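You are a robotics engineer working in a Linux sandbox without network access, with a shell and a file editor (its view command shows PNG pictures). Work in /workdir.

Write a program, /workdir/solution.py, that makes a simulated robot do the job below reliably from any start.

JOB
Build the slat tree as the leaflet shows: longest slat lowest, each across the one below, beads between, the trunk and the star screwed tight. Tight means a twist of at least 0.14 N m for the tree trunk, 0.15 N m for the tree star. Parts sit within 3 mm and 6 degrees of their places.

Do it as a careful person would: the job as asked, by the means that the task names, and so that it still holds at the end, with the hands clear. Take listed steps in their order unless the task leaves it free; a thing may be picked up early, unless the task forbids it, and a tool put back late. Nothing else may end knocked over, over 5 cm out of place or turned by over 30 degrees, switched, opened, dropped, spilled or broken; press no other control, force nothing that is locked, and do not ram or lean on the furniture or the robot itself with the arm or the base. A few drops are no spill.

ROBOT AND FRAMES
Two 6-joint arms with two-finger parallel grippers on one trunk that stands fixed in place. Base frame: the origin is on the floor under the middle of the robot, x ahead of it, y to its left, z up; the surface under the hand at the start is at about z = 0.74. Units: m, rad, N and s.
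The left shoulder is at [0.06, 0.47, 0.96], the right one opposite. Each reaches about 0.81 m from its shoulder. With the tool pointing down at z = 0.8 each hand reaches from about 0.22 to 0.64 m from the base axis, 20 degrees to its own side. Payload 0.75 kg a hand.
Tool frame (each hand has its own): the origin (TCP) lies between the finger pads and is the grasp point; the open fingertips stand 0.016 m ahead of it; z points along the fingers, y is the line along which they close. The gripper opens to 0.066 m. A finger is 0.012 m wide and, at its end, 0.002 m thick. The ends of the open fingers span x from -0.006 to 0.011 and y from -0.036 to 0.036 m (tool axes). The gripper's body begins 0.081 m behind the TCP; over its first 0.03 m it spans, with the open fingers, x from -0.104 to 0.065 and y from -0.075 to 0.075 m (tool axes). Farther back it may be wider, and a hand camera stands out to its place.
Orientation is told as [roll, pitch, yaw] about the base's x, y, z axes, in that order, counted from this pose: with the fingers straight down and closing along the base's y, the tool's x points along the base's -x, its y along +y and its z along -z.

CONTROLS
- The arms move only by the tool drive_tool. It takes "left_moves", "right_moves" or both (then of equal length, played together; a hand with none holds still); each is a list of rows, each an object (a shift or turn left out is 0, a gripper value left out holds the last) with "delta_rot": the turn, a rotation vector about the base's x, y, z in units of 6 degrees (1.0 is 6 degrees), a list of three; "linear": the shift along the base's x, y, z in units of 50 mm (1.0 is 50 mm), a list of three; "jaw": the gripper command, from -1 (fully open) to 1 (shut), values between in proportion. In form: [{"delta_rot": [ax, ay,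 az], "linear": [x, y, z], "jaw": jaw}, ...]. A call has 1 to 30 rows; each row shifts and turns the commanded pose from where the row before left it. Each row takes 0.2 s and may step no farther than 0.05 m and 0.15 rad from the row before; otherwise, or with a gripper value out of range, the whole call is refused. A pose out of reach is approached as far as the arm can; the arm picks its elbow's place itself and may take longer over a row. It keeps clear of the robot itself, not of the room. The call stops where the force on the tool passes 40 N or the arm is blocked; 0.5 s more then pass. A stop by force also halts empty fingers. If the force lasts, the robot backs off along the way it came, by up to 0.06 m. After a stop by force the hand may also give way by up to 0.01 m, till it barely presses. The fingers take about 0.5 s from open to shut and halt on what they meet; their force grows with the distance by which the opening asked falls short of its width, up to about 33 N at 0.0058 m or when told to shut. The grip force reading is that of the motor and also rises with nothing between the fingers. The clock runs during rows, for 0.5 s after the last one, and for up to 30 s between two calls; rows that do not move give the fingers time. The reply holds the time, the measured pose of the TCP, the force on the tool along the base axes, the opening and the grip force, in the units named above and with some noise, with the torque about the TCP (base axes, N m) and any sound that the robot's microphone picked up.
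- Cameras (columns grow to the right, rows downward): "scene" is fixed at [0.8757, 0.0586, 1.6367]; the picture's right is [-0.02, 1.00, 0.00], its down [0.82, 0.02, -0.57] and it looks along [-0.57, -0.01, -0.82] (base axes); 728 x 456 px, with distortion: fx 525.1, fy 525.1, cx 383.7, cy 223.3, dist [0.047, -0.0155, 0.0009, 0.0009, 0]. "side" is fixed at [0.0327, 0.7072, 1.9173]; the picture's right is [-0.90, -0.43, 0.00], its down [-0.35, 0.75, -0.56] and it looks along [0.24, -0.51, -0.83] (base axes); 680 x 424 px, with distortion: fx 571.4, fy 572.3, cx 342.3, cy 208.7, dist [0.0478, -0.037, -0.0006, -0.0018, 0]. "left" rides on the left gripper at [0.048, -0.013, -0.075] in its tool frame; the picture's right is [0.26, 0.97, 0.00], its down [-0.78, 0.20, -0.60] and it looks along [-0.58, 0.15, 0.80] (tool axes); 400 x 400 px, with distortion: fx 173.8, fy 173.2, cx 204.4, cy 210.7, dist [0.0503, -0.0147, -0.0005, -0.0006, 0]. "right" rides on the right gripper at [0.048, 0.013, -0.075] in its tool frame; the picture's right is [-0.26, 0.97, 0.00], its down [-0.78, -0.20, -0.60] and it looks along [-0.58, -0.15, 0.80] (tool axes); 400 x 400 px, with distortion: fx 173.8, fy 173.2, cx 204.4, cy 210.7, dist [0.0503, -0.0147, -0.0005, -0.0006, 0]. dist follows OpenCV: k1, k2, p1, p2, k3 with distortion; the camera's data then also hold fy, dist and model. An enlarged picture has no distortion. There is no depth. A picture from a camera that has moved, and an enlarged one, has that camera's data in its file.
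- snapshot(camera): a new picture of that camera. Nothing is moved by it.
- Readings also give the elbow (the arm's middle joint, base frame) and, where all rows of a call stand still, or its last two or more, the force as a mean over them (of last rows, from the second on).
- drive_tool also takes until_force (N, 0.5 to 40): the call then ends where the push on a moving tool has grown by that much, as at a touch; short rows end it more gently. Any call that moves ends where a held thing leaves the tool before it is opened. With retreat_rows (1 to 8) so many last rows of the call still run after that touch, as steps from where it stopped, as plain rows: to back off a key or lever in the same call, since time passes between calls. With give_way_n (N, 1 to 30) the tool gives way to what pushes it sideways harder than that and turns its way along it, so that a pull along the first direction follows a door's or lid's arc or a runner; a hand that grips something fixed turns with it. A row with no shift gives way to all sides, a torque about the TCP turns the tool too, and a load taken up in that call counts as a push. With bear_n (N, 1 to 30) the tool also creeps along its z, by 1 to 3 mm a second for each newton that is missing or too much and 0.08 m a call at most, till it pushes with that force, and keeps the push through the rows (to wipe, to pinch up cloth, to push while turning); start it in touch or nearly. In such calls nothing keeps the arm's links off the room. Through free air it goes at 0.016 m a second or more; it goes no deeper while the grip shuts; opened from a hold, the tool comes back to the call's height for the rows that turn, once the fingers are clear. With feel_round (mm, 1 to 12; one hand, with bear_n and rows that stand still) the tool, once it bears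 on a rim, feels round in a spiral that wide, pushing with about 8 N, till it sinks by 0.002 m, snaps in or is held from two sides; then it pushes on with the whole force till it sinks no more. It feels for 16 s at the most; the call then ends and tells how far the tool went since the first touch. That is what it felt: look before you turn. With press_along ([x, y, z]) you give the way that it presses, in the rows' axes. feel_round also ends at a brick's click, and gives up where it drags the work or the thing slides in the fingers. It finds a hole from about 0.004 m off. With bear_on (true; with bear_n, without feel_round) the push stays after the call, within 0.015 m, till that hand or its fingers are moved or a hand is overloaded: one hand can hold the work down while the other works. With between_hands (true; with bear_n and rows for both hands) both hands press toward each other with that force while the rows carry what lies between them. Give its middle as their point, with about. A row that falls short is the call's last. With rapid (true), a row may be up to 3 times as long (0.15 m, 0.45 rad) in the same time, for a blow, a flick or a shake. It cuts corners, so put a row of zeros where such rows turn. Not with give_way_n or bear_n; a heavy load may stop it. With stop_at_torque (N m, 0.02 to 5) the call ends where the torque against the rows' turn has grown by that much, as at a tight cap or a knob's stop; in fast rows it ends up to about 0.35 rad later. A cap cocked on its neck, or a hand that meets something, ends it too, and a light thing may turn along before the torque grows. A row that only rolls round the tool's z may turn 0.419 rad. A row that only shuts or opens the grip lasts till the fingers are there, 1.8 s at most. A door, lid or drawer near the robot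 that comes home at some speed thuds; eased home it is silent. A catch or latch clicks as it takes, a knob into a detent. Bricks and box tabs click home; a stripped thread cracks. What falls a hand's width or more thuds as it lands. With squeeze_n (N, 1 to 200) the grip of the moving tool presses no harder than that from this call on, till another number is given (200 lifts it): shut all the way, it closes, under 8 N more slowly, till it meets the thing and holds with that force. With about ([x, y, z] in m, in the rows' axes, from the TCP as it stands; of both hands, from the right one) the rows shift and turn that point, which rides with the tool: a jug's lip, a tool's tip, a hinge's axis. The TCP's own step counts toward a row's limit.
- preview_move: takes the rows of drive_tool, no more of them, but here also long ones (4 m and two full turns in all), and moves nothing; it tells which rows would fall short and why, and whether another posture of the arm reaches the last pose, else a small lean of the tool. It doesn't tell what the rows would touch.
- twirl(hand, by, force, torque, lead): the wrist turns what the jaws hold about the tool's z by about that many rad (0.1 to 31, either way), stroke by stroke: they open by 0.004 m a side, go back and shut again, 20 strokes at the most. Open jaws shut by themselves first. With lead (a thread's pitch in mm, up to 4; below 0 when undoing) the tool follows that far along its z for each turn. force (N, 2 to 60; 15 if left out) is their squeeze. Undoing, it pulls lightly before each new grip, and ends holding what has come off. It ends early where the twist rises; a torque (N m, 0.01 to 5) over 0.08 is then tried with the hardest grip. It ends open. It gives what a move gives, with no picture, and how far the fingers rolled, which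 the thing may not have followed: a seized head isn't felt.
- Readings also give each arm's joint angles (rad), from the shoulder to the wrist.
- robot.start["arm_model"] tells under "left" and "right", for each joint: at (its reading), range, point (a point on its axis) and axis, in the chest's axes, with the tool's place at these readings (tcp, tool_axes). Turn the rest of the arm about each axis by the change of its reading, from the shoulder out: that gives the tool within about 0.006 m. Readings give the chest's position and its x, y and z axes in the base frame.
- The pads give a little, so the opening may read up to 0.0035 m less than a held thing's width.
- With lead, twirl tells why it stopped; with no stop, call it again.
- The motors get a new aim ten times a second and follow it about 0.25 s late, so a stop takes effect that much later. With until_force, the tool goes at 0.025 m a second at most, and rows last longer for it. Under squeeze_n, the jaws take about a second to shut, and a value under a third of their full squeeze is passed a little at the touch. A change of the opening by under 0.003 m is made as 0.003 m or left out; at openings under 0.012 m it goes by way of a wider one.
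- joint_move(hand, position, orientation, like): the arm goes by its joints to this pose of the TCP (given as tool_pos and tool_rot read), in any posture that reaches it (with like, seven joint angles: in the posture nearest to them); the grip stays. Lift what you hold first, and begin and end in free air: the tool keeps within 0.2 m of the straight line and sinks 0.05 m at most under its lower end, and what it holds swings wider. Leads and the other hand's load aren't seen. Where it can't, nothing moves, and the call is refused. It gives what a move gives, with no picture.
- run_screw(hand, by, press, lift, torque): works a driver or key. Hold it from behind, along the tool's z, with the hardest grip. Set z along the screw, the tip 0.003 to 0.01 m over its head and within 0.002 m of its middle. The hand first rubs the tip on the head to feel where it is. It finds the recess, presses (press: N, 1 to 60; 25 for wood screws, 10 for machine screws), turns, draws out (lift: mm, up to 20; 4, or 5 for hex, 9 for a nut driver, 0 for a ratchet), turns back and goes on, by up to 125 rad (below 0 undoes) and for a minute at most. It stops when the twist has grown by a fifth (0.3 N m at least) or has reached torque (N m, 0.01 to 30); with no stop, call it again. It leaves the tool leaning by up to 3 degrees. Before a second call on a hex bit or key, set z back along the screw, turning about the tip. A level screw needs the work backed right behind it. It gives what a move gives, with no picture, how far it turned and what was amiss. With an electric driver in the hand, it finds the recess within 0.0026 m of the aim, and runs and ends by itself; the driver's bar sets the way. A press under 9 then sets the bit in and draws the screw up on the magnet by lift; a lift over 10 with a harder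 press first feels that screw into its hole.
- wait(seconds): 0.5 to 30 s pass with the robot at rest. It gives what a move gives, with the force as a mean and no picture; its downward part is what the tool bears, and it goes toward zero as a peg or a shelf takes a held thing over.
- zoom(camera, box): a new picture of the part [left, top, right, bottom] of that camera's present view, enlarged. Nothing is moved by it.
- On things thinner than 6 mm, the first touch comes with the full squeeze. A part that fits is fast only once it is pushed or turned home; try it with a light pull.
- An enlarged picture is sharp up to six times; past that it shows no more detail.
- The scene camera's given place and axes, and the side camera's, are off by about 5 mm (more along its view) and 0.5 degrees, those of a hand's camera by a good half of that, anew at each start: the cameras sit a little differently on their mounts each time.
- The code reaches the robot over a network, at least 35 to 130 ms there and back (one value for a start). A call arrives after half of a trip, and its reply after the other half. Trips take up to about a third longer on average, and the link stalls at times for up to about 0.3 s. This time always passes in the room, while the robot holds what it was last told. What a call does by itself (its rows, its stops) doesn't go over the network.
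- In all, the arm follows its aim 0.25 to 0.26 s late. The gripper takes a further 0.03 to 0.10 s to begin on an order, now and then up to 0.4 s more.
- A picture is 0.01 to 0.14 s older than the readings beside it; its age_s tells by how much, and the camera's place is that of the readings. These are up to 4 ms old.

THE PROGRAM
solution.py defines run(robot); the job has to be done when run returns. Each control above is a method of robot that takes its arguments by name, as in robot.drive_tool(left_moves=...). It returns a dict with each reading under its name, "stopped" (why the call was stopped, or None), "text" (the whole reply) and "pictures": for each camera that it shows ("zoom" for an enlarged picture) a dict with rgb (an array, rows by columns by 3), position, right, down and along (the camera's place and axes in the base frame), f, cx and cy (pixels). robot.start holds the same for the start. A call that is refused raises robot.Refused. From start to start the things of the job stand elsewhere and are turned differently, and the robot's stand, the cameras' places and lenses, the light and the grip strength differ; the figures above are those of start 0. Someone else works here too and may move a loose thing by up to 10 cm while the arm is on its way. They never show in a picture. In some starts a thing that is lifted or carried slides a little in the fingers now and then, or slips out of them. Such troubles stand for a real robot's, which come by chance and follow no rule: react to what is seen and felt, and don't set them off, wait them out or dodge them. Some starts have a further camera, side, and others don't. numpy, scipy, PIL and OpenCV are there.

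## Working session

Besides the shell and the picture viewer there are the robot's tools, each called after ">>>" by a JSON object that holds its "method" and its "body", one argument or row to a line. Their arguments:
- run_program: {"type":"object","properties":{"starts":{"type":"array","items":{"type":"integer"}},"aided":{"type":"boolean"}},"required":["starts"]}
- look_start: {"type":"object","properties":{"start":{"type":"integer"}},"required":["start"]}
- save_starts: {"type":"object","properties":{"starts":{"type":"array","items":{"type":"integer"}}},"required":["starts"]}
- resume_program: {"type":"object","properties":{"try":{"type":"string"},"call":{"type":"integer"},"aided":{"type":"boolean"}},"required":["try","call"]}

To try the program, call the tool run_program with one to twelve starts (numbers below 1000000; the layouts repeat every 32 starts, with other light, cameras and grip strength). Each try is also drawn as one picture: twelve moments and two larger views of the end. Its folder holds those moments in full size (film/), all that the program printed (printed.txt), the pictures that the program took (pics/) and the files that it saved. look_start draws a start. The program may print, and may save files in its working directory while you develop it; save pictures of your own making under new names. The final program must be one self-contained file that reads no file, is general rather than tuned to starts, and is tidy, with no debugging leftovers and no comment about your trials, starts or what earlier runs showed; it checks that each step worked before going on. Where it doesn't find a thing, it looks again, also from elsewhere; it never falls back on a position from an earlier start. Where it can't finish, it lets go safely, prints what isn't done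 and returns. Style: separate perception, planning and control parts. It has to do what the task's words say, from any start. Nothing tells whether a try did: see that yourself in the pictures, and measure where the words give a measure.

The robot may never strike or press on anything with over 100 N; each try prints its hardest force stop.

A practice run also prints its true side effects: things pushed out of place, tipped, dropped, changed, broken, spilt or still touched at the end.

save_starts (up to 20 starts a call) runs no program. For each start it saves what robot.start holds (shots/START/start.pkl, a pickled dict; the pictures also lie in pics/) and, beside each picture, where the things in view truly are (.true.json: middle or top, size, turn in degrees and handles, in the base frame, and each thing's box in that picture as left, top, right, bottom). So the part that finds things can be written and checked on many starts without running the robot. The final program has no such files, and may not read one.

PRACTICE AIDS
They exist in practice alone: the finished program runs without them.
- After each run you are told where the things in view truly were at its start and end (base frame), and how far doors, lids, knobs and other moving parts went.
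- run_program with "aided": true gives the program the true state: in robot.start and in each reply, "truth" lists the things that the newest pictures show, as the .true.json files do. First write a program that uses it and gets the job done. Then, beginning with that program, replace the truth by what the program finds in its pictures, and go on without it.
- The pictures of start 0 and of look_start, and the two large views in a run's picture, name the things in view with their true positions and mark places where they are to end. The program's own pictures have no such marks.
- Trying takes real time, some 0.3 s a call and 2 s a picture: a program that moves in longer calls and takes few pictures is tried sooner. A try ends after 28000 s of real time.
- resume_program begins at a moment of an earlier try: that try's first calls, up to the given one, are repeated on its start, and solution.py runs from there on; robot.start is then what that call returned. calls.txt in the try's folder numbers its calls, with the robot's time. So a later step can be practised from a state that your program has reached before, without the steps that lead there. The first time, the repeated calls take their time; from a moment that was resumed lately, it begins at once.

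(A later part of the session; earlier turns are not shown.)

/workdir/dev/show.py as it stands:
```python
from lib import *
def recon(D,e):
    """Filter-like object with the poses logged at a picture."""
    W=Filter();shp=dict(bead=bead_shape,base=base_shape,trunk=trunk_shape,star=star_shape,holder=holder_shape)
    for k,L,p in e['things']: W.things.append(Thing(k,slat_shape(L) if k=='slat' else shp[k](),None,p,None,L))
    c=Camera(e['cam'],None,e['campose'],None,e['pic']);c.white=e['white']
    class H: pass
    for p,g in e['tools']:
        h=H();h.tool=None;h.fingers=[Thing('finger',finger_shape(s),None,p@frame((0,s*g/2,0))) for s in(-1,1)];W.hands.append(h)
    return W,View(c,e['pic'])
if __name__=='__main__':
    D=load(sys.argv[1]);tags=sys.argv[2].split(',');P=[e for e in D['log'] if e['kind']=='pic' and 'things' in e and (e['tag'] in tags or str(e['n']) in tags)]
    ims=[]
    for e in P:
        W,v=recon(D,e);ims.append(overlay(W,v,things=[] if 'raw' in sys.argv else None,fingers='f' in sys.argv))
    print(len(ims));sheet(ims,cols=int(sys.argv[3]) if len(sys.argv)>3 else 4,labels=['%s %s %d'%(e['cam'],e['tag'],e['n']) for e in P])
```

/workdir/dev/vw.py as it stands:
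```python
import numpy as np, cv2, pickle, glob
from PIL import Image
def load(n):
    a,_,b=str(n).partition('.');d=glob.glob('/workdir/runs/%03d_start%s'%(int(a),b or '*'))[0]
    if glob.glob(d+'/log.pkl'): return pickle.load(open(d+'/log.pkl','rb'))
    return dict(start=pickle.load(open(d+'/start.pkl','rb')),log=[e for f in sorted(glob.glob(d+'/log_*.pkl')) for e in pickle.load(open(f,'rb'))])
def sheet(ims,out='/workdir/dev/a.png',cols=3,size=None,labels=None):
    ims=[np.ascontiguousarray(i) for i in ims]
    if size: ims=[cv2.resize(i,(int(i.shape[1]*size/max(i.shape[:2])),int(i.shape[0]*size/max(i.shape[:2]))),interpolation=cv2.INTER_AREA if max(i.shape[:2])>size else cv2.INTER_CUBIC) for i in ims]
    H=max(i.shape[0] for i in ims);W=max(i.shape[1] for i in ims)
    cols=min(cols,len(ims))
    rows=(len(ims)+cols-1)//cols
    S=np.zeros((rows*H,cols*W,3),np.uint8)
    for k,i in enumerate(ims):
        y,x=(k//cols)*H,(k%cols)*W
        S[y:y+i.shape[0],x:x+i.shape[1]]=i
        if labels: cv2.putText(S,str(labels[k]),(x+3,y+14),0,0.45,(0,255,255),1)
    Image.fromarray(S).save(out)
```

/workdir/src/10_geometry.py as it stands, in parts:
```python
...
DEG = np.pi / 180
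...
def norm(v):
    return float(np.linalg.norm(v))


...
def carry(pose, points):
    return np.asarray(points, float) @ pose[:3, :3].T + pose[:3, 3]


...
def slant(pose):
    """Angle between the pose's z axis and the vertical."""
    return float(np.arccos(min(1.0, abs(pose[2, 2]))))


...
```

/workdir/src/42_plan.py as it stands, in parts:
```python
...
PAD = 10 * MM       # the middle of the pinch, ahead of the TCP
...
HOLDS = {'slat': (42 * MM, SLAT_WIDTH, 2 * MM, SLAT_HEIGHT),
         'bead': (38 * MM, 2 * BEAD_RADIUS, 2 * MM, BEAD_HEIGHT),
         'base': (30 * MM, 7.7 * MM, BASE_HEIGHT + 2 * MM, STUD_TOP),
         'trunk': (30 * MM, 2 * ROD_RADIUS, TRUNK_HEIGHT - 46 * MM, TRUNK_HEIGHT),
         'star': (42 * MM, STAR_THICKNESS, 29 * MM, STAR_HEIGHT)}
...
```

```bash
cd /workdir; du -sh runs; cd dev; cat > ev.py <<'E'
"""Moves of things on the table that no hand is near (from the truth)."""
from lib import *
def key(t): return t['name'].split()[-1]+('%d'%round(t['size'][0]*1000) if 'slat' in t['name'] else '')
def events(run):
    D=load(run);last={};lastn={};out=[];beads=[]
    for e in D['log']:
        if e['kind']!='pic' or not e['truth']: continue
        for t in e['truth']:
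            k=key(t)+str(t.get('id',''));c=np.array(t['centre'])
            if k in('leaflet','quarter'): continue
            if k=='bead':
                if c[2]<.755 and not any(norm(c-b)<.008 for b in beads):
                    if len(beads)>=5: out.append('%d bead new at %s t%d'%(e['n'],c[:2],t['tilt']))
                    beads.append(c)
                continue
            if k in last and norm(c-last[k])>.012 and abs(c[2]-last[k][2])<.003 and c[2]<.86 and not (k in('trunk',) or 'slat' in k and c[2]>.76):
                out.append('%d-%d %s %s -> %s'%(lastn[k],e['n'],k,last[k][:2],c[:2]))
            last[k]=c;lastn[k]=e['n']
    print(run,'; '.join(out))
np.set_printoptions(precision=3)
for r in sys.argv[1:]: events(r)
E
python ev.py 22.{32,33,35,36,37,38,39,40,41,42,43,44}; python -c "
from vw import *
print([e for e in load('22.40')['log'] if e.get('truth')][3]['truth'][:3])"; cd ../runs; grep -n SETBACK 022_*/trace.txt | cut -c1-110
```

```text
3.1G	runs
22.32 52 bead new at [ 0.287 -0.189] t0; 66-68 base [0.32  0.051] -> [ 0.34  -0.037]
22.33 52 bead new at [ 0.389 -0.178] t0; 78 bead new at [ 0.429 -0.156] t0; 262-285 base [ 0.325 -0.048] -> [ 0.337 -0.054]
22.35 53 bead new at [ 0.288 -0.192] t0; 80 bead new at [ 0.467 -0.112] t0; 569-573 slat90 [0.339 0.256] -> [0.357 0.303]
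22.36 53 bead new at [ 0.458 -0.142] t0; 329 bead new at [ 0.426 -0.012] t0
22.37 32 bead new at [0.331 0.049] t0; 68 bead new at [0.271 0.065] t0; 93 bead new at [ 0.431 -0.013] t0; 117 bead new at [0.312 0.086] t0; 132-135 base [0.386 0.112] -> [ 0.334 -0.075]; 350 bead new at [0.308 0.094] t0
22.38 52 bead new at [0.343 0.132] t0; 76 bead new at [ 0.327 -0.208] t0; 90-92 base [0.409 0.044] -> [ 0.336 -0.04 ]
22.39 280-284 slat165 [0.652 0.226] -> [0.652 0.277]
22.40 52 bead new at [ 0.287 -0.219] t0; 66-68 base [0.396 0.003] -> [ 0.366 -0.059]; 93-96 base [ 0.37  -0.062] -> [ 0.424 -0.021]
22.41 54 bead new at [0.285 0.041] t0; 58 bead new at [ 0.322 -0.084] t0; 78 bead new at [ 0.484 -0.178] t0; 115 bead new at [ 0.285 -0.178] t0
22.42 55 bead new at [0.349 0.095] t0; 79 bead new at [ 0.485 -0.166] t0; 104 bead new at [ 0.447 -0.206] t0; 118-120 base [0.562 0.093] -> [ 0.362 -0.061]
22.43 42-44 base [ 0.39  -0.038] -> [ 0.336 -0.04 ]
22.44 327 bead new at [ 0.361 -0.128] t0; 356 bead new at [0.602 0.089] t90; 710 bead new at [ 0.267 -0.015] t90
[{'name': 'cast stone base', 'centre': [0.399, -0.002, 0.758], 'size': [0.094, 0.094, 0.037], 'yaw': -12.0, 'tilt': 0, 'foot_top_z': [0.74, 0.777]}, {'name': 'tree slat', 'centre': [0.357, 0.207, 0.745], 'size': [0.19, 0.024, 0.011], 'yaw': -86.0, 'tilt': 0, 'foot_top_z': [0.74, 0.751]}, {'name': 'barrel bead', 'centre': [0.298, -0.037, 0.747], 'size': [0.021, 0.021, 0.015], 'yaw': -56.0, 'tilt': 0, 'foot_top_z': [0.74, 0.755]}]
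022_start33/trace.txt:133: 207   332    SETBACK the base is not where it was
022_start33/trace.txt:550: 836  1332    SETBACK the slat does not go over its pin
022_start33/trace.txt:677: 990  1594    SETBACK a slat is not square to the one below
022_start33/trace.txt:696:1002  1594    SETBACK a slat is not square to the one below
022_start33/trace.txt:715:1014  1594    SETBACK a slat is not square to the one below
022_start33/trace.txt:734:1026  1594    SETBACK a slat is not square to the one below
022_start33/trace.txt:753:1038  1594    SETBACK a slat is not square to the one below
022_start33/trace.txt:772:1050  1594    SETBACK a slat is not square to the one below
022_start35/trace.txt:371: 574   910    SETBACK the slat is not where it was
022_start36/trace.txt:218: 330   560    SETBACK the bead is not where it was
022_start37/trace.txt:23:  33    66    SETBACK the bead is not where it was
022_start37/trace.txt:309: 466   826    SETBACK the base is not where it was
022_start37/trace.txt:323: 479   838    SETBACK the base is not where it was
022_start37/trace.txt:337: 492   850    SETBACK the base is not where it was
022_start37/trace.txt:351: 506   863    SETBACK the base is not where it was
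022_start37/trace.txt:365: 519   874    SETBACK the base is not where it was
022_start37/trace.txt:379: 532   886    SETBACK the base is not where it was
022_start38/trace.txt:97: 178   259    SETBACK the trunk does not go over its pin
022_start38/trace.txt:354: 537   824    SETBACK the slat does not go over its pin
022_start39/trace.txt:234: 364   590    SETBACK the slat does not go over its pin
022_start39/trace.txt:292: 443   676    SETBACK the slat does not go over its pin
022_start39/trace.txt:306: 457   691    SETBACK the base is not where it was
022_start39/trace.txt:320: 471   706    SETBACK the base is not where it was
022_start39/trace.txt:334: 484   718    SETBACK the base is not where it was
022_start39/trace.txt:348: 497   732    SETBACK the base is not where it was
022_start40/trace.txt:56:  97   154    SETBACK the base is not where it was
022_start40/trace.txt:69: 108   170    SETBACK the base is not where it was
022_start40/trace.txt:82: 119   185    SETBACK the base is not where it was
022_start40/trace.txt:95: 130   200    SETBACK the base is not where it was
022_start40/trace.txt:108: 141   215    SETBACK the base is not where it was
022_start40/trace.txt:121: 152   230    SETBACK the base is not where it was
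022_start41/trace.txt:47:  83   140    SETBACK the bead is not where it was
022_start41/trace.txt:158: 242   390    SETBACK the base is not where it was
022_start41/trace.txt:505: 800  1274    SETBACK the slat does not go over its pin
022_start42/trace.txt:514: 821  1339    SETBACK the slat does not go over its pin
022_start42/trace.txt:562: 893  1424    SETBACK the slat does not go over its pin
022_start42/trace.txt:711:1091  1770    SETBACK a slat is not square to the one below
022_start42/trace.txt:732:1119  1812    SETBACK a slat is not square to the one below
022_start42/trace.txt:753:1147  1855    SETBACK a slat is not square to the one below
022_start42/trace.txt:774:1175  1898    SETBACK a slat is not square to the one below
022_start42/trace.txt:795:1203  1940    SETBACK a slat is not square to the one below
022_start42/trace.txt:816:1232  1982    SETBACK a slat is not square to the one below
022_start43/trace.txt:73: 119   179   SETBACK the right hand was stopped: stopped in row 10 (right hand): the 
022_start43/trace.txt:120: 180   281    SETBACK the fingers missed the trunk
022_start43/trace.txt:125: 189   303    SETBACK the tree is not to be seen
022_start43/trace.txt:130: 191   303    SETBACK the tree is not to be seen
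022_start43/trace.txt:135: 193   303    SETBACK the tree is not to be seen
022_start43/trace.txt:140: 195   303    SETBACK the tree is not to be seen
022_start44/trace.txt:210: 328   558    SETBACK the bead is not where it was
022_start44/trace.txt:230: 353   593    SETBACK the bead slipped out of the right hand
022_start44/trace.txt:446: 676  1052    SETBACK the bead does not go over its pin
022_start44/trace.txt:477: 711  1093   SETBACK the bead is not in its place
022_start44/trace.txt:504: 743  1136   SETBACK no bead is to be seen
022_start44/trace.txt:531: 775  1178   SETBACK no bead is to be seen
022_start44/trace.txt:558: 807  1220   SETBACK no bead is to be seen
022_start44/trace.txt:585: 839  1261   SETBACK no bead is to be seen
```

```bash
cd /workdir/runs; rm -rf 022_*/pics 021_*/pics; du -sh .; sed -n 40,125p 022_start43/trace.txt | cut -c1-130
```

```text
2.3G	.
  65   102    = ('gap 4.9', 'in hand', '[ 1.5 -0.2 -0.9]', '[-0.   1.1  0. ]')
  65   102   hold_down left base -1.49 0.977
  68   108    . le 3.8mm 0.9deg ho9 ba9 sl9 sl9 be9 TR3 sl9 0.3s
  69   108    . lez 0.3mm 0.2deg ba8 be9 be9 be9 0.1s
  73   116    press left [ -0.3   3.6 -12. ] lag [ -3.6   4.6 -10.3] z 780.4
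  74   118    press left [ -0.3   3.6 -12. ] lag [ -6.6   9.9 -22. ] z 780.1
  75   118    . le 1.4mm 0.2deg ho9 ba9 sl7 sl7 be8 TR1 0.2s
  76   118    . lez 0.1mm 0.1deg ba7 be9 0.1s
  76   118   thread right base 0.0025
  78   122    . ri 0.5mm 0.1deg ho9 ba9 sl9 sl9 sl9 be9 tr6 sl8 0.1s
  79   122    . riz 0.2mm 0.1deg ba9 SL0 TR4 0.2s
  82   126    . lez 0.0mm 0.0deg ba6 be9 TR5 0.1s
  83   126    . riz 0.2mm 0.1deg ba9 TR5 0.1s
  84   126    . scz 0.5mm 0.0deg ba7 SL5 SL5 be9 TR5 sl6 0.4s
  88   132    . lez 0.0mm 0.0deg ba8 be9 TR0 0.2s
  92   138    line_up (False, '[-3.2  2.7 -3.7]')
  95   145    . lez 0.0mm 0.0deg ba6 be9 TR1 0.1s
  96   145    . riz 0.0mm 0.0deg BA0 TR1 0.1s
  97   145    . scz 0.1mm 0.0deg ba9 SL5 be9 TR3 sl8 0.3s
  99   147    . lez 0.1mm 0.0deg ba9 be9 TR0 0.2s
 101   150    line_up (True, '[ 0.1  0.1 -2.4]')
 102   152    press right [-0.  -0.  -6.4] lag [-0.1  0.2 -2.3] z 774.8
 103   153    press right [-0. -0. -3.] lag [-0.9 -1.2 -5. ] z 774.5
 104   154    press right [-0. -0. -3.] lag [-1.5 -2.  -8.3] z 774.7
 105   156    press right [-0. -0. -3.] lag [ -1.9  -2.8 -10.3] z 773.7
 106   157    press right [-0. -0. -3.] lag [ -2.1  -2.8 -12.6] z 773.0
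 107   157    . lez 0.1mm 0.0deg ba6 be9 TR5 0.2s
 108   157    . riz 0.1mm 0.1deg ba9 TR4 0.2s
 111   163  screw_trunk
 115   172   . ri 0.5mm 0.2deg ba8 sl9 sl8 be9 be9 be9 be9 be9 TR0 sl9 0.3s
 116   172   . riz 0.3mm 0.0deg ba8 TR0 0.1s
 118   176   . ri 0.3mm 0.1deg ba8 sl9 sl8 be9 be9 be9 be9 TR0 sl9 0.2s
 119   179   !! stopped in row 10 (right hand): the force on the tool passed its limit at 40 N (the readings are from after the st
 119   179   SETBACK the right hand was stopped: stopped in row 10 (right hand): the force on the tool passed its limit at 40 N (t
 119   179  look_again
 124   197   locate_tree
 128   197   . sc 0.0mm 0.0deg ho9 ba9 sl9 sl8 sl9 sl9 be9 be9 be9 be9 be9 st9 tr8 sl9 sl9 0.2s
 128   197   . si 0.2mm 0.0deg ho9 ba8 sl9 sl9 sl9 sl9 be9 be9 be9 be9 be9 st9 TR1 sl9 sl9 0.4s
 129   197   . scz 0.1mm 0.0deg ho9 ba9 sl9 sl9 sl9 be9 be9 be9 be9 be9 st9 tr8 sl9 sl7 0.2s
 130   197   . scz 0.1mm 0.0deg ho9 ba9 sl9 sl9 sl9 sl8 be9 tr7 sl9 sl8 0.1s
 131   197   . scz 0.1mm 0.0deg ho9 ba9 sl9 sl9 sl7 be9 be9 be9 st9 tr8 sl9 sl7 0.2s
 132   197   . scz 0.1mm 0.0deg ba9 sl9 sl9 sl9 sl8 tr8 sl9 sl8 0.1s
 132   197   = holder(3,4) base(3,4) slat140(3,4) slat90(3,4) slat115(3,4) slat165(3,4) bead(3,4) bead(3,4) bead(3,4) bead(3,3) be
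 132   197  screw_trunk
 132   197   hold_down left base -1.5 0.977
 136   209    . le 0.4mm 0.1deg ho9 ba9 sl9 sl9 be9 TR0 sl9 0.3s
 137   209    . lez 0.3mm 0.1deg BA4 be9 BE0 TR0 0.2s
 141   217    press left [ -0.3   3.6 -12. ] lag [ -3.2   3.8 -10.5] z 780.8
 142   219    press left [ -0.3   3.6 -12. ] lag [ -6.5   9.9 -22.2] z 780.5
 143   219    . le 1.0mm 0.3deg ho9 ba9 sl7 be8 TR4 0.2s
 144   219    . lez 0.2mm 0.2deg BA1 be9 TR0 0.1s
 147   226   . ri 0.2mm 0.1deg ho9 ba9 sl9 sl8 be9 be9 be9 be9 be9 TR0 sl9 0.3s
 148   226   . riz 0.1mm 0.0deg ba8 TR0 0.1s
 150   230   . ri 0.2mm 0.1deg ba7 sl9 sl8 be9 be9 be9 be9 TR0 sl8 0.2s
 154   236   holds (True, 0.0049)
 155   238   press right [ -0.  -0. -12.] lag [-1.3 -3.  -7.9] z 925.1
 156   240   press right [-0.  -0.  -4.1] lag [ -1.7  -3.2 -10.3] z 923.5
 158   248   !! stopped in row 7 (right hand): the held thing left the tool; the commanded pose is now the measured one ['heard: t
 158   248   roll 5.05 True 0.04 q6 1.43
 159   251   press left [ -0.3   3.6 -12. ] lag [ -2.2   3.6 -11.8] z 780.8
 160   253   press left [ -0.3   3.6 -12. ] lag [ -4.8   8.6 -23.4] z 780.4
 161   255   press right [ -0.  -0. -12.] lag [-0.6 -0.7 -6.2] z 904.1
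 162   256   press right [-0.  -0.  -5.8] lag [-0.6 -0.8 -7. ] z 899.1
 163   258   press right [-0. -0. -5.] lag [-0.5 -0.7 -7.2] z 894.3
 164   259   roll 0.04 False -0.01 q6 1.47
 165   260   roll 0.04 False 0.05 q6 1.50
 166   261   roll 0.04 False -0.03 q6 1.55
 167   262   roll 0.04 False 0.03 q6 1.58
 168   262   roll 0.04 False -0.02 q6 1.63
 169   264   roll 0.04 False -0.02 q6 1.67
 170   264   roll 0.04 False 0.01 q6 1.72
 171   265   roll 0.04 False 0.02 q6 1.75
 172   267   press right [-0.  -0.  -4.8] lag [ -1.4  -2.3 -11.8] z 890.0
 173   269   roll 0.80 False 0.05 q6 2.56
 174   271   stroke (False, 0.04, 'q6 2.56', 'z 33.1')
 174   271   regrip G(right trunk lean0 off0 c0.00) base 5.1
 176   276    roll -5.10 False -0.01 q6 -2.53
 177   276    . lez 0.2mm 0.0deg ba7 TR0 0.1s
 178   276    . ri 0.7mm 0.1deg ba8 sl7 sl7 be9 be9 be9 be9 TR0 sl9 0.2s
 180   281    holds (False, 0.0)
 180   281    SETBACK the fingers missed the trunk
 180   281  look_again
 187   303   locate_tree
 189   303    relocate False
 189   303    relocate False
 189   303    SETBACK the tree is not to be seen
```

```bash
cd /workdir/dev; python show.py 22.43 75,78,79,82,83,84,88,95,96,107,108,115,116,118,129 5; python - <<'E'
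from lib import *
for e in load('22.43')['log']:
    if e['kind']=='pic' and 60<e['n']<150:
        t=[t for t in e['truth'] if t['name']=='tree trunk'];p=[p for k,L,p in e.get('things',[]) if k=='trunk']
        if t and p: print(e['n'],np.array(t[0]['centre'])*1000,t[0]['tilt'],'est',(carry(p[0],(0,0,.093))*1000).round(),round(slant(p[0])/DEG,1),end=' | ')
E
```

```text
15
64 [ 512. -197.  850.] 0 est [ 517. -195.  866.] 0.8 | 65 [ 513. -197.  850.] 0 est [ 518. -195.  866.] 1.1 | 68 [ 514. -197.  852.] 0 est [ 519. -195.  868.] 0.9 | 69 [ 514. -197.  852.] 0 est [ 519. -195.  868.] 0.9 | 75 [ 514. -197.  855.] 1 est [ 520. -195.  871.] 0.6 | 76 [ 514. -197.  855.] 1 est [ 520. -195.  871.] 0.6 | 78 [360. -42. 885.] 1 est [365. -39. 900.] 0.4 | 79 [360. -42. 885.] 1 est [365. -39. 900.] 0.4 | 82 [336. -43. 866.] 1 est [341. -40. 881.] 0.3 | 83 [336. -43. 866.] 1 est [342. -38. 883.] 0.9 | 84 [336. -43. 866.] 1 est [342. -38. 883.] 0.9 | 88 [336. -46. 863.] 0 est [342. -44. 878.] 2.5 | 95 [337. -34. 869.] 3 est [342. -35. 872.] 2.8 | 96 [337. -34. 869.] 3 est [341. -35. 871.] 2.8 | 97 [337. -34. 869.] 3 est [341. -34. 878.] 7.9 | 99 [339. -35. 870.] 3 est [343. -35. 878.] 7.8 | 107 [341. -34. 859.] 2 est [345. -33. 864.] 2.0 | 108 [341. -34. 859.] 2 est [345. -33. 864.] 2.0 | 115 [337. -34. 858.] 0 est [336. -48. 864.] 0.0 | 116 [337. -34. 858.] 0 est [335. -48. 864.] 0.0 | 118 [338. -30. 858.] 2 est [335. -48. 864.] 0.0 | 128 [337. -33. 858.] 0 est [337. -47. 866.] 0.4 | 129 [337. -33. 858.] 0 est [337. -47. 866.] 0.4 | 130 [337. -33. 858.] 0 est [337. -47. 866.] 0.6 | 131 [337. -33. 858.] 0 est [337. -47. 866.] 0.7 | 132 [337. -33. 858.] 0 est [337. -46. 866.] 0.7 | 136 [337. -33. 858.] 0 est [337. -46. 866.] 0.7 | 137 [337. -33. 858.] 0 est [337. -47. 866.] 0.7 | 143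 [337. -33. 858.] 0 est [336. -47. 866.] 0.7 | 144 [337. -33. 858.] 0 est [336. -47. 866.] 0.7 | 147 [337. -33. 858.] 0 est [336. -47. 866.] 0.7 | 148 [337. -33. 858.] 0 est [336. -47. 866.] 0.7 | 
```

View /workdir/dev/a.png

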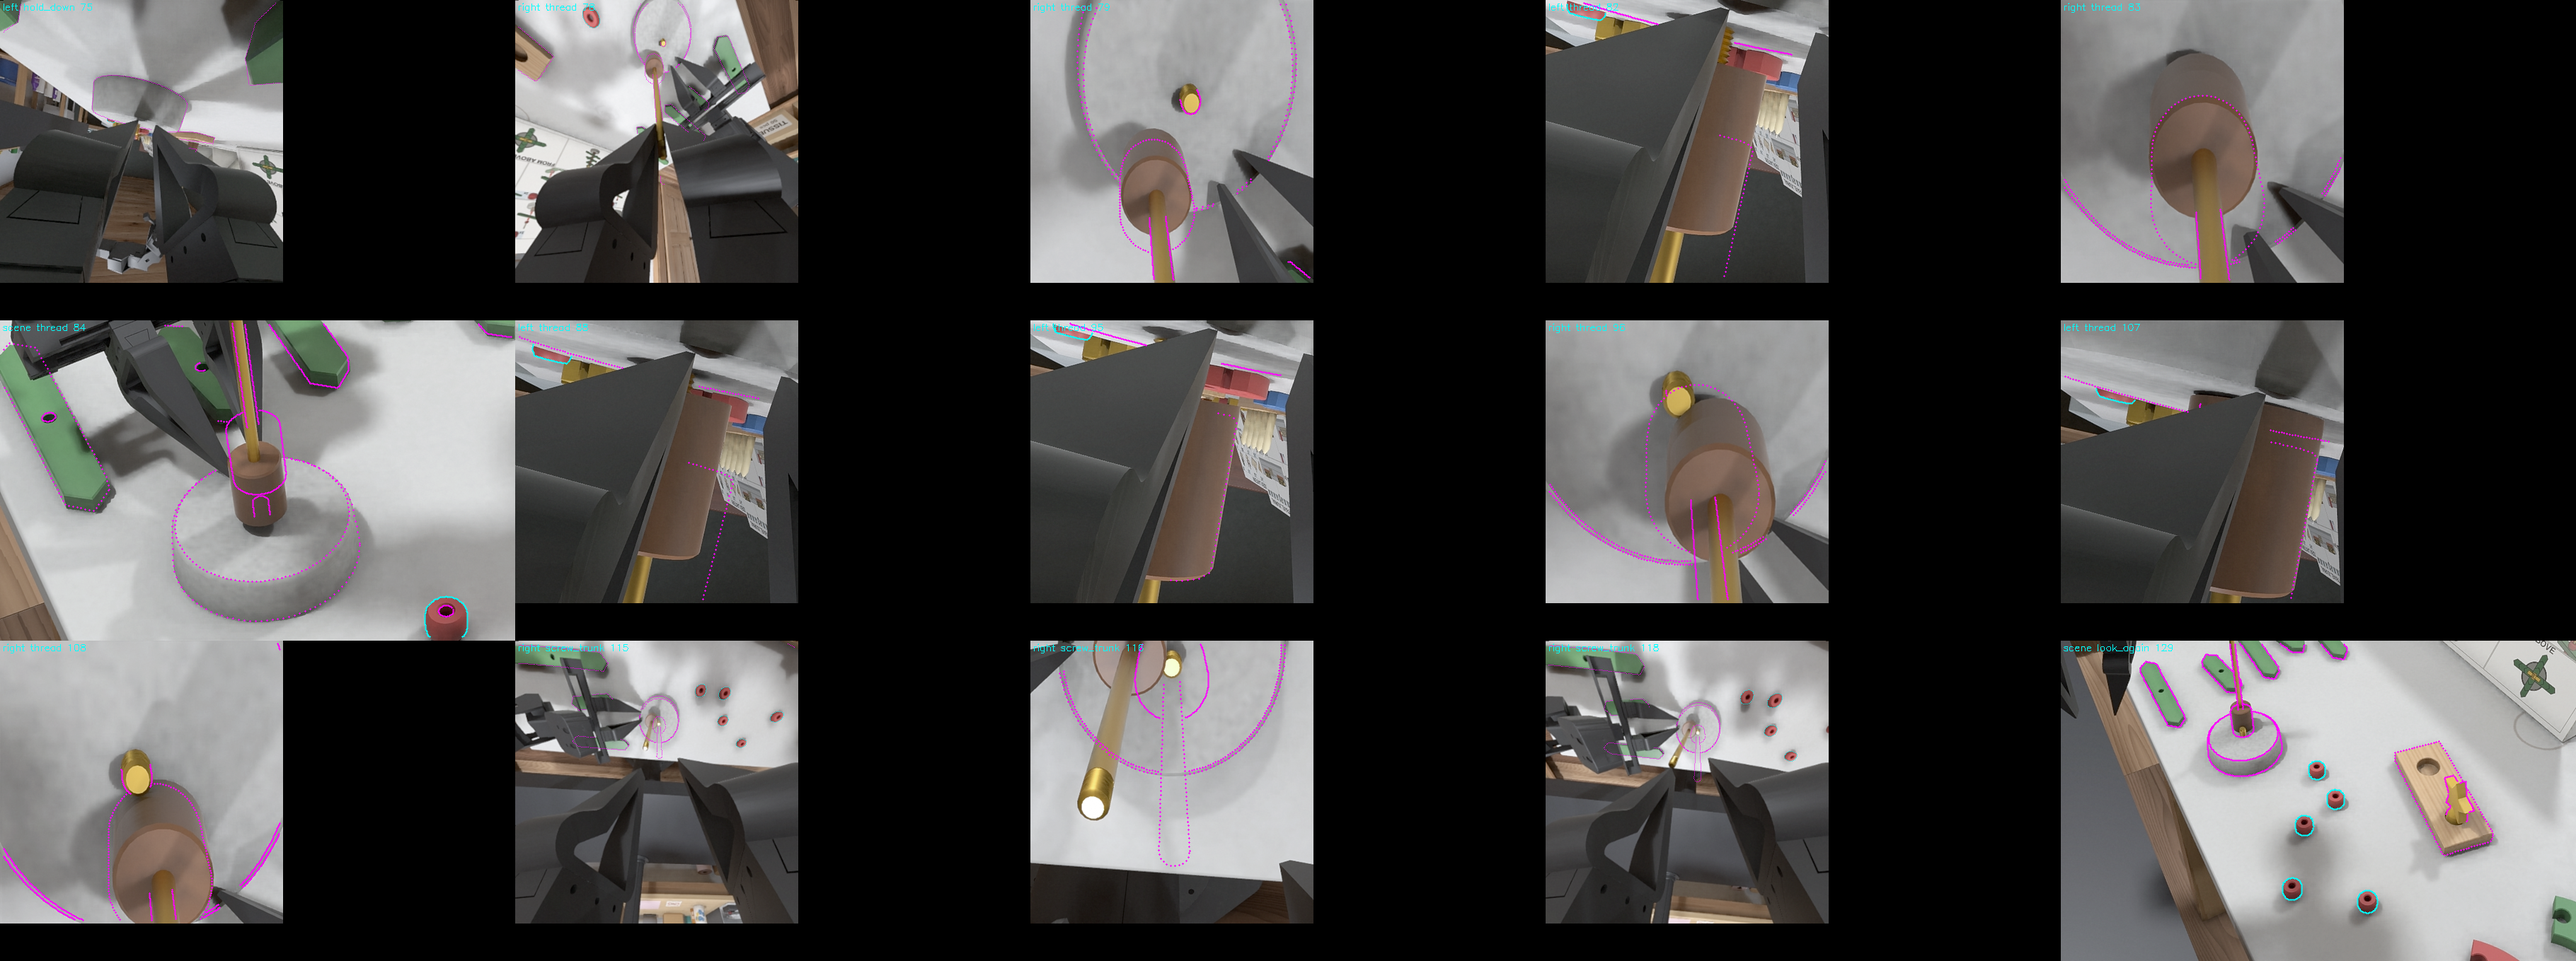

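```bash
cd /workdir/dev; sed -i "s/sheet(ims,cols=int(sys.argv\[3\]) if len(sys.argv)>3 else 4,/sheet(ims,size=int(__import__('os').environ.get('S',330)),cols=int(sys.argv[3]) if len(sys.argv)>3 else 4,/" show.py; cat > sl.py <<'E'
"""Truth minus estimate of each carried part, per carry: worst errors."""
from lib import *
NM={'slat':'tree slat','bead':'barrel bead','base':'cast stone base','trunk':'tree trunk','star':'tree star'}
MID={'slat':.0054,'bead':.0074,'base':.0183,'trunk':.093,'star':.0335}
np.set_printoptions(precision=0)
def scan(run,lim):
    D=load(run);off=np.zeros(3);cur={};out=[]
    for e in D['log']:
        if e['kind']!='pic' or not e['truth'] or 'things' not in e: continue
        errs=[];held=[]
        for k,L,p in e['things']:
            if k not in NM: continue
            c=carry(p,(0,0,MID[k]));T=[t for t in e['truth'] if t['name']==NM[k] and (k!='slat' or abs(t['size'][0]-L)<.003)]
            if not T: continue
            t=min(T,key=lambda t:norm(t['centre']-c));d=t['centre']-c
            h=[(tp,g) for tp,g in e['tools'] if g<HOLDS[k][1]+.002 and g>.003 and norm(carry(tp,(0,0,PAD))-c)<(.07 if k in('trunk','slat') else .02)]
            if h and e['tag'] in('pick','thread','set_down') and (p[2,3]>.745 and norm(d)<.05): held.append((k,L,p,t,d,h[0][0]))
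            elif k in('base','slat','bead') and norm(d)<.012: errs.append(d)
        if errs: off=np.median(errs,0)
        for k,L,p,t,d,tp in held:
            key=k+('%d'%round(L*1000) if L else '');dd=(d-off)*1000
            if norm(dd)>lim or abs(t['tilt']-slant(p)/DEG)>4: out.append('%d %s %s t%d/%d'%(e['n'],key,dd,t['tilt'],slant(p)/DEG))
    last=None;s=''
    for o in out:
        n,k=o.split()[:2]
        if last and k==last[1] and int(n)-int(last[0])<25 and last[2]>=2: last=(n,k,last[2]+1);continue
        s+=o+'; ';last=(n,k,last[2]+1 if last and k==last[1] and int(n)-int(last[0])<25 else 1)
    print(run,s)
for r in sys.argv[1:]: scan(r,3.2)
E
python sl.py 22.{32,33,35,36,37,38,39,40,41,42,43,44}
```

```text
22.32 
22.33 434 slat165 [-2.  3.  1.] t1/0; 435 slat165 [-2.  3.  0.] t1/0; 763 slat65 [-2.  3.  0.] t1/0; 787 slat65 [ 1. -4.  1.] t1/0; 865 slat65 [ 0. -3.  2.] t1/3; 
22.35 
22.36 276 slat165 [-4.  1. -0.] t0/0; 277 slat165 [-4.  1. -1.] t0/0; 369 bead [ 1. -3.  1.] t2/1; 370 bead [ 1. -3.  2.] t2/0; 407 slat140 [ 2. -2.  1.] t1/0; 439 slat140 [ 3. -2.  1.] t0/0; 513 slat115 [-4.  2.  0.] t1/1; 514 slat115 [-4.  2. -0.] t1/1; 680 bead [3. 2. 0.] t0/1; 681 bead [3. 1. 0.] t0/0; 717 slat65 [-4.  2.  0.] t1/1; 718 slat65 [-4.  2.  0.] t1/1; 770 star [3. 3. 0.] t1/2; 771 star [2. 3. 0.] t1/1; 
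22.37 461 slat165 [-3.  4.  0.] t2/0; 462 slat165 [-3.  4.  0.] t2/0; 
22.38 146 trunk [4. 2. 2.] t2/3; 151 trunk [4. 3. 2.] t2/0; 205 trunk [2. 3. 0.] t4/0; 482 slat140 [-0. -1. -4.] t5/14; 483 slat140 [ 0. -3. -2.] t5/14; 832 slat65 [-3. -1. -0.] t1/0; 836 slat65 [-3. -2.  0.] t1/0; 
22.39 297 slat165 [18. 45.  1.] t1/0; 298 slat165 [18. 45.  1.] t1/0; 
22.40 68 base [ 0. -1. -6.] t1/2; 
22.41 665 slat115 [-3. -2.  1.] t0/0; 798 slat90 [-1.  3. -1.] t0/0; 
22.42 142 trunk [-3. -2.  1.] t0/1; 143 trunk [-3. -2.  0.] t0/1; 477 slat140 [-4.  2.  0.] t2/2; 751 slat65 [ 3. -2. -0.] t1/1; 769 slat65 [2. 3. 1.] t1/4; 842 slat65 [-1. -3.  1.] t1/0; 849 slat65 [-2. -3.  1.] t0/0; 914 slat65 [-1. -3.  1.] t1/0; 927 slat65 [-1. -3.  0.] t1/1; 
22.43 64 trunk [ -1.   0. -15.] t0/0; 65 trunk [ -1.  -0. -16.] t0/1; 
22.44 201 slat190 [ 2.  0. -3.] t2/1; 626 bead [-1. -1.  1.] t90/2; 627 bead [-1. -1.  0.] t90/3; 
```

```bash
cd /workdir/runs; sed -n 300,323p 022_start37/trace.txt | cut -c1-130; sed -n 48,70p 022_start40/trace.txt | cut -c1-130; cd ../dev; S=400 python show.py 22.37 465,466 4; cp a.png b.png;  S=400 python show.py 22.40 96,97 4; python - <<'E'
from vw import *
sheet([np.array(Image.open(f))for f in('b.png','a.png')],cols=2)
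E
```

```text
 453   803    . le 1.3mm 0.1deg sl9 sl6 0.1s
 455   805    . le 0.5mm 0.1deg sl9 sl6 0.1s
 459   812    holds (True, 0.0231)
 461   814    . le 0.5mm 0.1deg sl8 sl6 0.1s
 462   814    . lez 0.0mm 0.0deg sl6 SL0 0.1s
 462   814    = ('gap 23.1', 'in hand', '[ 1.7  0.7 -1. ]', '[ 0.8 -0.6  0.2]')
 462   814   thread left base 0.005
 465   826    . le 0.0mm 0.0deg SL5 0.2s
 466   826    . lez 0.0mm 0.0deg SL5 0.1s
 466   826    SETBACK the base is not where it was
 466   826  look_again
 468   831   locate_tree
 472   831   . sc 0.1mm 0.0deg ho9 ba8 sl9 sl9 sl9 sl9 sl9 sl9 be9 be9 be9 BE1 st8 tr9 be9 0.4s
 472   831   . si 1.5mm 0.1deg ba9 sl9 sl9 sl9 sl9 sl8 be9 be9 tr7 0.2s
 473   831   . scz 0.1mm 0.0deg ho9 ba9 sl9 sl9 sl9 be9 be9 be9 BE0 st9 tr8 be9 be9 0.4s
 474   831   . scz 0.1mm 0.0deg ho9 ba9 sl7 sl9 sl9 sl9 sl9 sl9 be9 be9 be9 tr9 be9 be9 0.3s
 475   831   . scz 0.1mm 0.0deg ho9 ba8 sl9 be9 st8 tr9 be9 0.1s
 476   831   . scz 0.1mm 0.0deg ho9 ba9 sl9 sl9 be9 be9 be9 0.1s
 476   831   = holder(3,4) base(3,4) slat165(3,4) slat115(3,3) slat65(3,3) slat190(3,4) slat90(3,4) slat140(3,4) bead(3,4) bead(3,
 476   831  add_layer 2
 476   831   thread left base 0.005
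 478   838    . le 0.0mm 0.0deg SL5 0.1s
 479   838    . lez 0.0mm 0.0deg SL4 0.1s
 479   838    SETBACK the base is not where it was
  86   140    . ri 0.6mm 0.1deg ho9 sl7 sl9 st8 tr9 sl9 0.1s
  90   147    holds (True, 0.0048)
  92   149    . ri 0.1mm 0.2deg ho9 sl8 sl9 st6 tr9 sl9 0.1s
  93   149    . riz 0.1mm 0.0deg ho9 sl6 st7 tr9 sl9 0.1s
  93   149    = ('gap 4.8', 'in hand', '[-0.5 -0.3 -1. ]', '[ 0.1 -0.5 -0. ]')
  93   149   hold_down left base -1.53 0.977
  96   154    . le 1.2mm 0.4deg ho7 BA1 be9 be9 be9 be9 st9 tr9 0.3s
  97   154    . lez 1.5mm 0.4deg BA0 be8 be9 0.1s
  97   154    SETBACK the base is not where it was
  97   154  look_again
 100   161   . sc 0.5mm 0.0deg ho9 BA1 sl9 sl9 sl9 sl8 be9 be9 be9 be9 be9 st9 tr9 sl8 0.3s
 100   161   . si 0.4mm 0.0deg ho9 sl9 sl9 sl9 sl9 sl9 be9 be9 be9 sl9 ba9 0.2s
 101   161   . scz 0.2mm 0.0deg ho7 sl9 sl9 sl9 sl9 be9 be9 be9 be9 be9 st9 tr9 sl9 ba9 0.2s
 102   161   . scz 0.1mm 0.0deg ho9 sl7 sl9 sl9 sl8 tr9 sl9 ba9 0.1s
 103   161   . scz 0.1mm 0.0deg ho7 sl8 sl9 be9 be9 be9 be9 be9 st9 tr9 sl9 ba9 0.2s
 104   161   . scz 0.0mm 0.0deg ho7 sl7 sl9 sl9 sl8 be9 st9 tr9 sl9 ba9 0.2s
 104   161   = holder(3,4) slat165(3,4) slat65(3,4) slat140(3,4) slat90(3,4) slat190(3,4) bead(3,4) bead(3,3) bead(3,3) bead(3,4) 
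 104   161  set_trunk
 104   161   hold_down left base -1.32 0.977
 107   170    . le 0.2mm 0.2deg ho9 be8 be9 be9 be9 st9 tr9 ba9 0.1s
 108   170    . lez 0.8mm 0.3deg be8 be9 be9 ba9 0.1s
 108   170    SETBACK the base is not where it was
 108   170  look_again
2
2
```

View /workdir/dev/a.png

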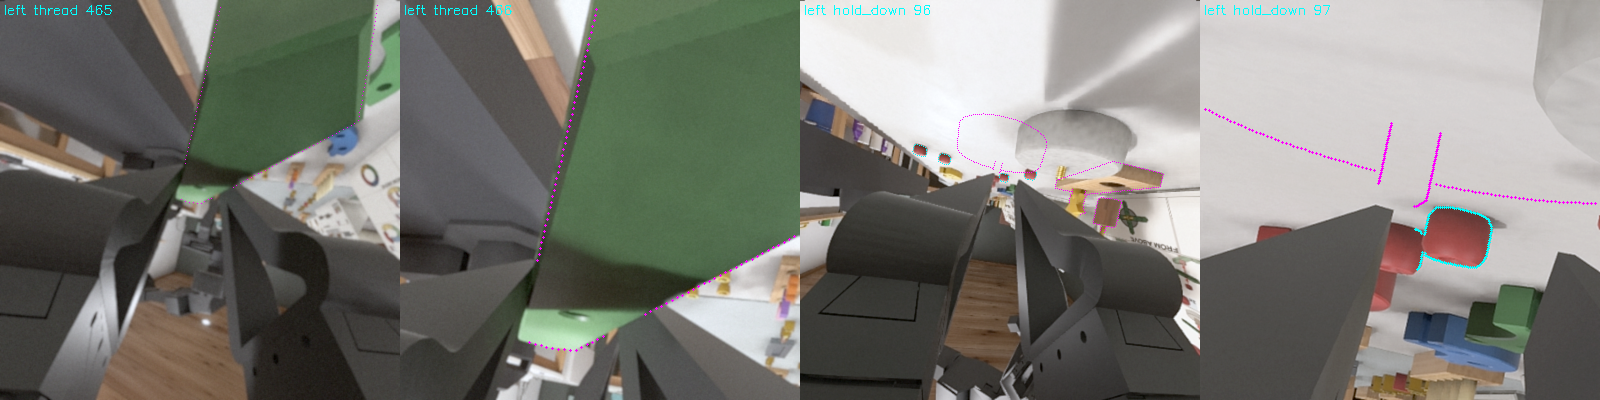

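```bash
cd /workdir/runs; sed -n 96,150p 022_start33/trace.txt | cut -c1-110 | grep -v "press right"; cd ../dev; python - <<'E'
from lib import *
for run,a,b in(('22.33',140,300),('22.41',130,330)):
  last=None
  for e in load(run)['log']:
    if e['kind']=='pic' and a<e['n']<b:
        t=[t for t in e['truth'] if 'base' in t['name']];u=[t for t in e['truth'] if t['name']=='tree trunk']
        if t and u:
            v=(t[0]['centre'],t[0]['yaw'],t[0]['tilt'],u[0]['centre'][2],u[0]['yaw'])
            if v!=last: print(run,e['n'],e['tag'],*v)
            last=v
E
```

```text
 169   264   roll 5.07 False -0.01 q6 2.55
 170   266   stroke (False, 0.01, 'q6 2.55', 'z 28.5')
 170   266   regrip G(right trunk lean0 off0 c0.00) base 5.1
 172   270    roll -5.10 False -0.01 q6 -2.55
 173   270    . lez 0.1mm 0.0deg ba9 tr8 0.1s
 174   270    . ri 0.4mm 0.1deg ba8 SL0 be9 be9 be9 be9 tr7 0.3s
 176   274    holds (True, 0.0048)
 179   287   roll 5.09 False 0.04 q6 2.54
 180   289   stroke (False, 0.05, 'q6 2.54', 'z 28.7')
 180   289   regrip G(right trunk lean0 off0 c0.00) base 5.1
 182   293    roll -5.10 False -0.02 q6 -2.55
 183   293    . lez 0.0mm 0.0deg ba9 tr9 0.1s
 184   293    . ri 0.6mm 0.1deg ba8 be9 be9 be9 be9 tr8 0.2s
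 186   296    holds (True, 0.0048)
 188   303   !! stopped in row 20 (right hand): the held thing left the tool; the commanded pose is now the me
 188   303   roll 5.11 True 0.01 q6 -0.45
 189   305   press left [ -0.7   3.5 -12. ] lag [ -3.4   3.2 -11.8] z 781.7
 190   308   press left [ -0.7   3.5 -12. ] lag [ -8.3   7.6 -23.6] z 781.4
 193   312   roll 0.04 False -0.02 q6 -0.41
 194   313   roll 0.04 False -0.02 q6 -0.37
 195   314   roll 0.04 False 0.0 q6 -0.33
 196   315   roll 0.04 False 0.02 q6 -0.29
 197   316   roll 0.04 False 0.0 q6 -0.25
 198   317   roll 0.04 False 0.03 q6 -0.21
 199   318   roll 0.04 False 0.0 q6 -0.17
 200   319   roll 0.04 False -0.01 q6 -0.13
 201   326   roll 2.68 False 0.07 q6 2.55
 202   327   stroke (False, 0.02, 'q6 2.55', 'z 28.0')
 202   327   regrip G(right trunk lean0 off0 c0.00) base 5.1
 204   332    roll -5.10 False -0.03 q6 -2.56
 205   332    . lez 0.2mm 0.0deg ba8 TR4 0.1s
 206   332    . ri 0.3mm 0.0deg BA3 be9 be9 be9 be9 TR2 0.2s
 207   332    . riz 0.0mm 0.0deg BA1 TR0 0.1s
 207   332    SETBACK the base is not where it was
 207   332  look_again
 213   356   locate_tree
 217   356   . sc 0.7mm 0.0deg ho9 ba9 sl9 sl9 sl8 sl8 sl8 sl9 be9 be9 be9 be9 be9 st7 tr9 0.2s
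 217   356   . si 0.5mm 0.0deg ho9 ba8 sl9 sl9 sl9 sl9 sl9 sl9 be9 be9 be9 be9 be9 st9 tr8 0.2s
 218   356   . scz 0.1mm 0.0deg ho9 ba7 sl9 sl9 sl9 sl9 be9 be9 be9 be9 be9 st8 tr9 0.2s
 219   356   . scz 0.2mm 0.0deg ba7 sl9 sl9 sl9 sl9 sl9 sl9 be9 be9 tr9 0.2s
 220   356   . scz 0.2mm 0.0deg ho9 ba8 sl9 sl9 sl9 sl9 be9 be9 be9 be9 be9 st8 tr9 0.2s
 221   356   . scz 0.2mm 0.0deg ho9 sl9 sl9 sl9 sl9 sl9 sl9 tr9 0.1s
 221   356   = holder(3,4) base(3,4) slat140(3,4) slat90(3,4) slat65(3,3) slat190(3,4) slat115(3,4) slat165(3,
 221   356  screw_trunk
 221   356   hold_down left base -1.44 0.977
 225   368    . le 0.3mm 0.2deg ho9 ba9 sl8 be9 tr8 0.1s
 226   368    . lez 0.2mm 0.1deg ba8 be9 tr7 0.1s
 230   377    press left [ -0.5   3.6 -12. ] lag [ -2.7   6.  -11.8] z 781.4
 231   379    press left [ -0.5   3.6 -12. ] lag [ -5.3  11.4 -23.4] z 781.0
 232   379    . le 0.7mm 0.1deg ho9 ba9 tr8 0.2s
 233   379    . lez 0.1mm 0.0deg ba9 tr9 0.1s
22.33 145 thread [0.318, -0.03, 0.758] -33.0 0 0.863 -163.0
22.33 173 regrip [0.318, -0.032, 0.758] -35.0 0 0.862 -9.0
22.33 183 regrip [0.319, -0.032, 0.758] -34.0 0 0.862 113.0
22.33 205 regrip [0.327, -0.043, 0.762] -38.0 4 0.865 108.0
22.33 214 locate_tree [0.327, -0.043, 0.758] -37.0 0 0.862 109.0
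22.33 251 regrip [0.325, -0.047, 0.758] -42.0 0 0.861 -101.0
22.33 261 regrip [0.325, -0.048, 0.758] -42.0 0 0.86 -4.0
22.33 285 regrip [0.337, -0.054, 0.759] -27.0 1 0.861 12.0
22.33 295 regrip [0.336, -0.054, 0.758] -84.0 0 0.859 81.0
22.41 132 set_down [0.4, -0.088, 0.797] -163.0 1 0.838 -178.0
22.41 140 set_down [0.401, -0.089, 0.758] -162.0 0 0.838 -178.0
22.41 153 pick [0.401, -0.089, 0.758] -162.0 0 0.864 -178.0
22.41 157 hold_down [0.401, -0.089, 0.758] -162.0 0 0.867 -178.0
22.41 164 hold_down [0.401, -0.089, 0.758] -162.0 0 0.872 -179.0
22.41 167 thread [0.401, -0.089, 0.758] -162.0 0 0.902 -166.0
22.41 170 thread [0.401, -0.089, 0.758] -162.0 0 0.883 -166.0
22.41 174 thread [0.401, -0.089, 0.758] -162.0 0 0.879 -166.0
22.41 178 thread [0.4, -0.09, 0.759] -164.0 0 0.863 -168.0
22.41 190 screw_trunk [0.4, -0.09, 0.758] -164.0 0 0.863 -167.0
22.41 204 regrip [0.4, -0.09, 0.758] -163.0 0 0.862 -81.0
22.41 214 regrip [0.402, -0.09, 0.758] -162.0 0 0.861 9.0
22.41 240 regrip [0.412, -0.098, 0.762] -153.0 4 0.864 -96.0
22.41 249 locate_tree [0.411, -0.099, 0.758] -153.0 0 0.861 -96.0
22.41 285 regrip [0.412, -0.099, 0.758] -154.0 0 0.86 -23.0
22.41 295 regrip [0.415, -0.101, 0.758] -153.0 0 0.859 65.0
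22.41 308 wrench [0.416, -0.102, 0.758] -154.0 0 0.858 -134.0
22.41 326 pick [0.416, -0.103, 0.758] -155.0 0 0.858 -152.0
```

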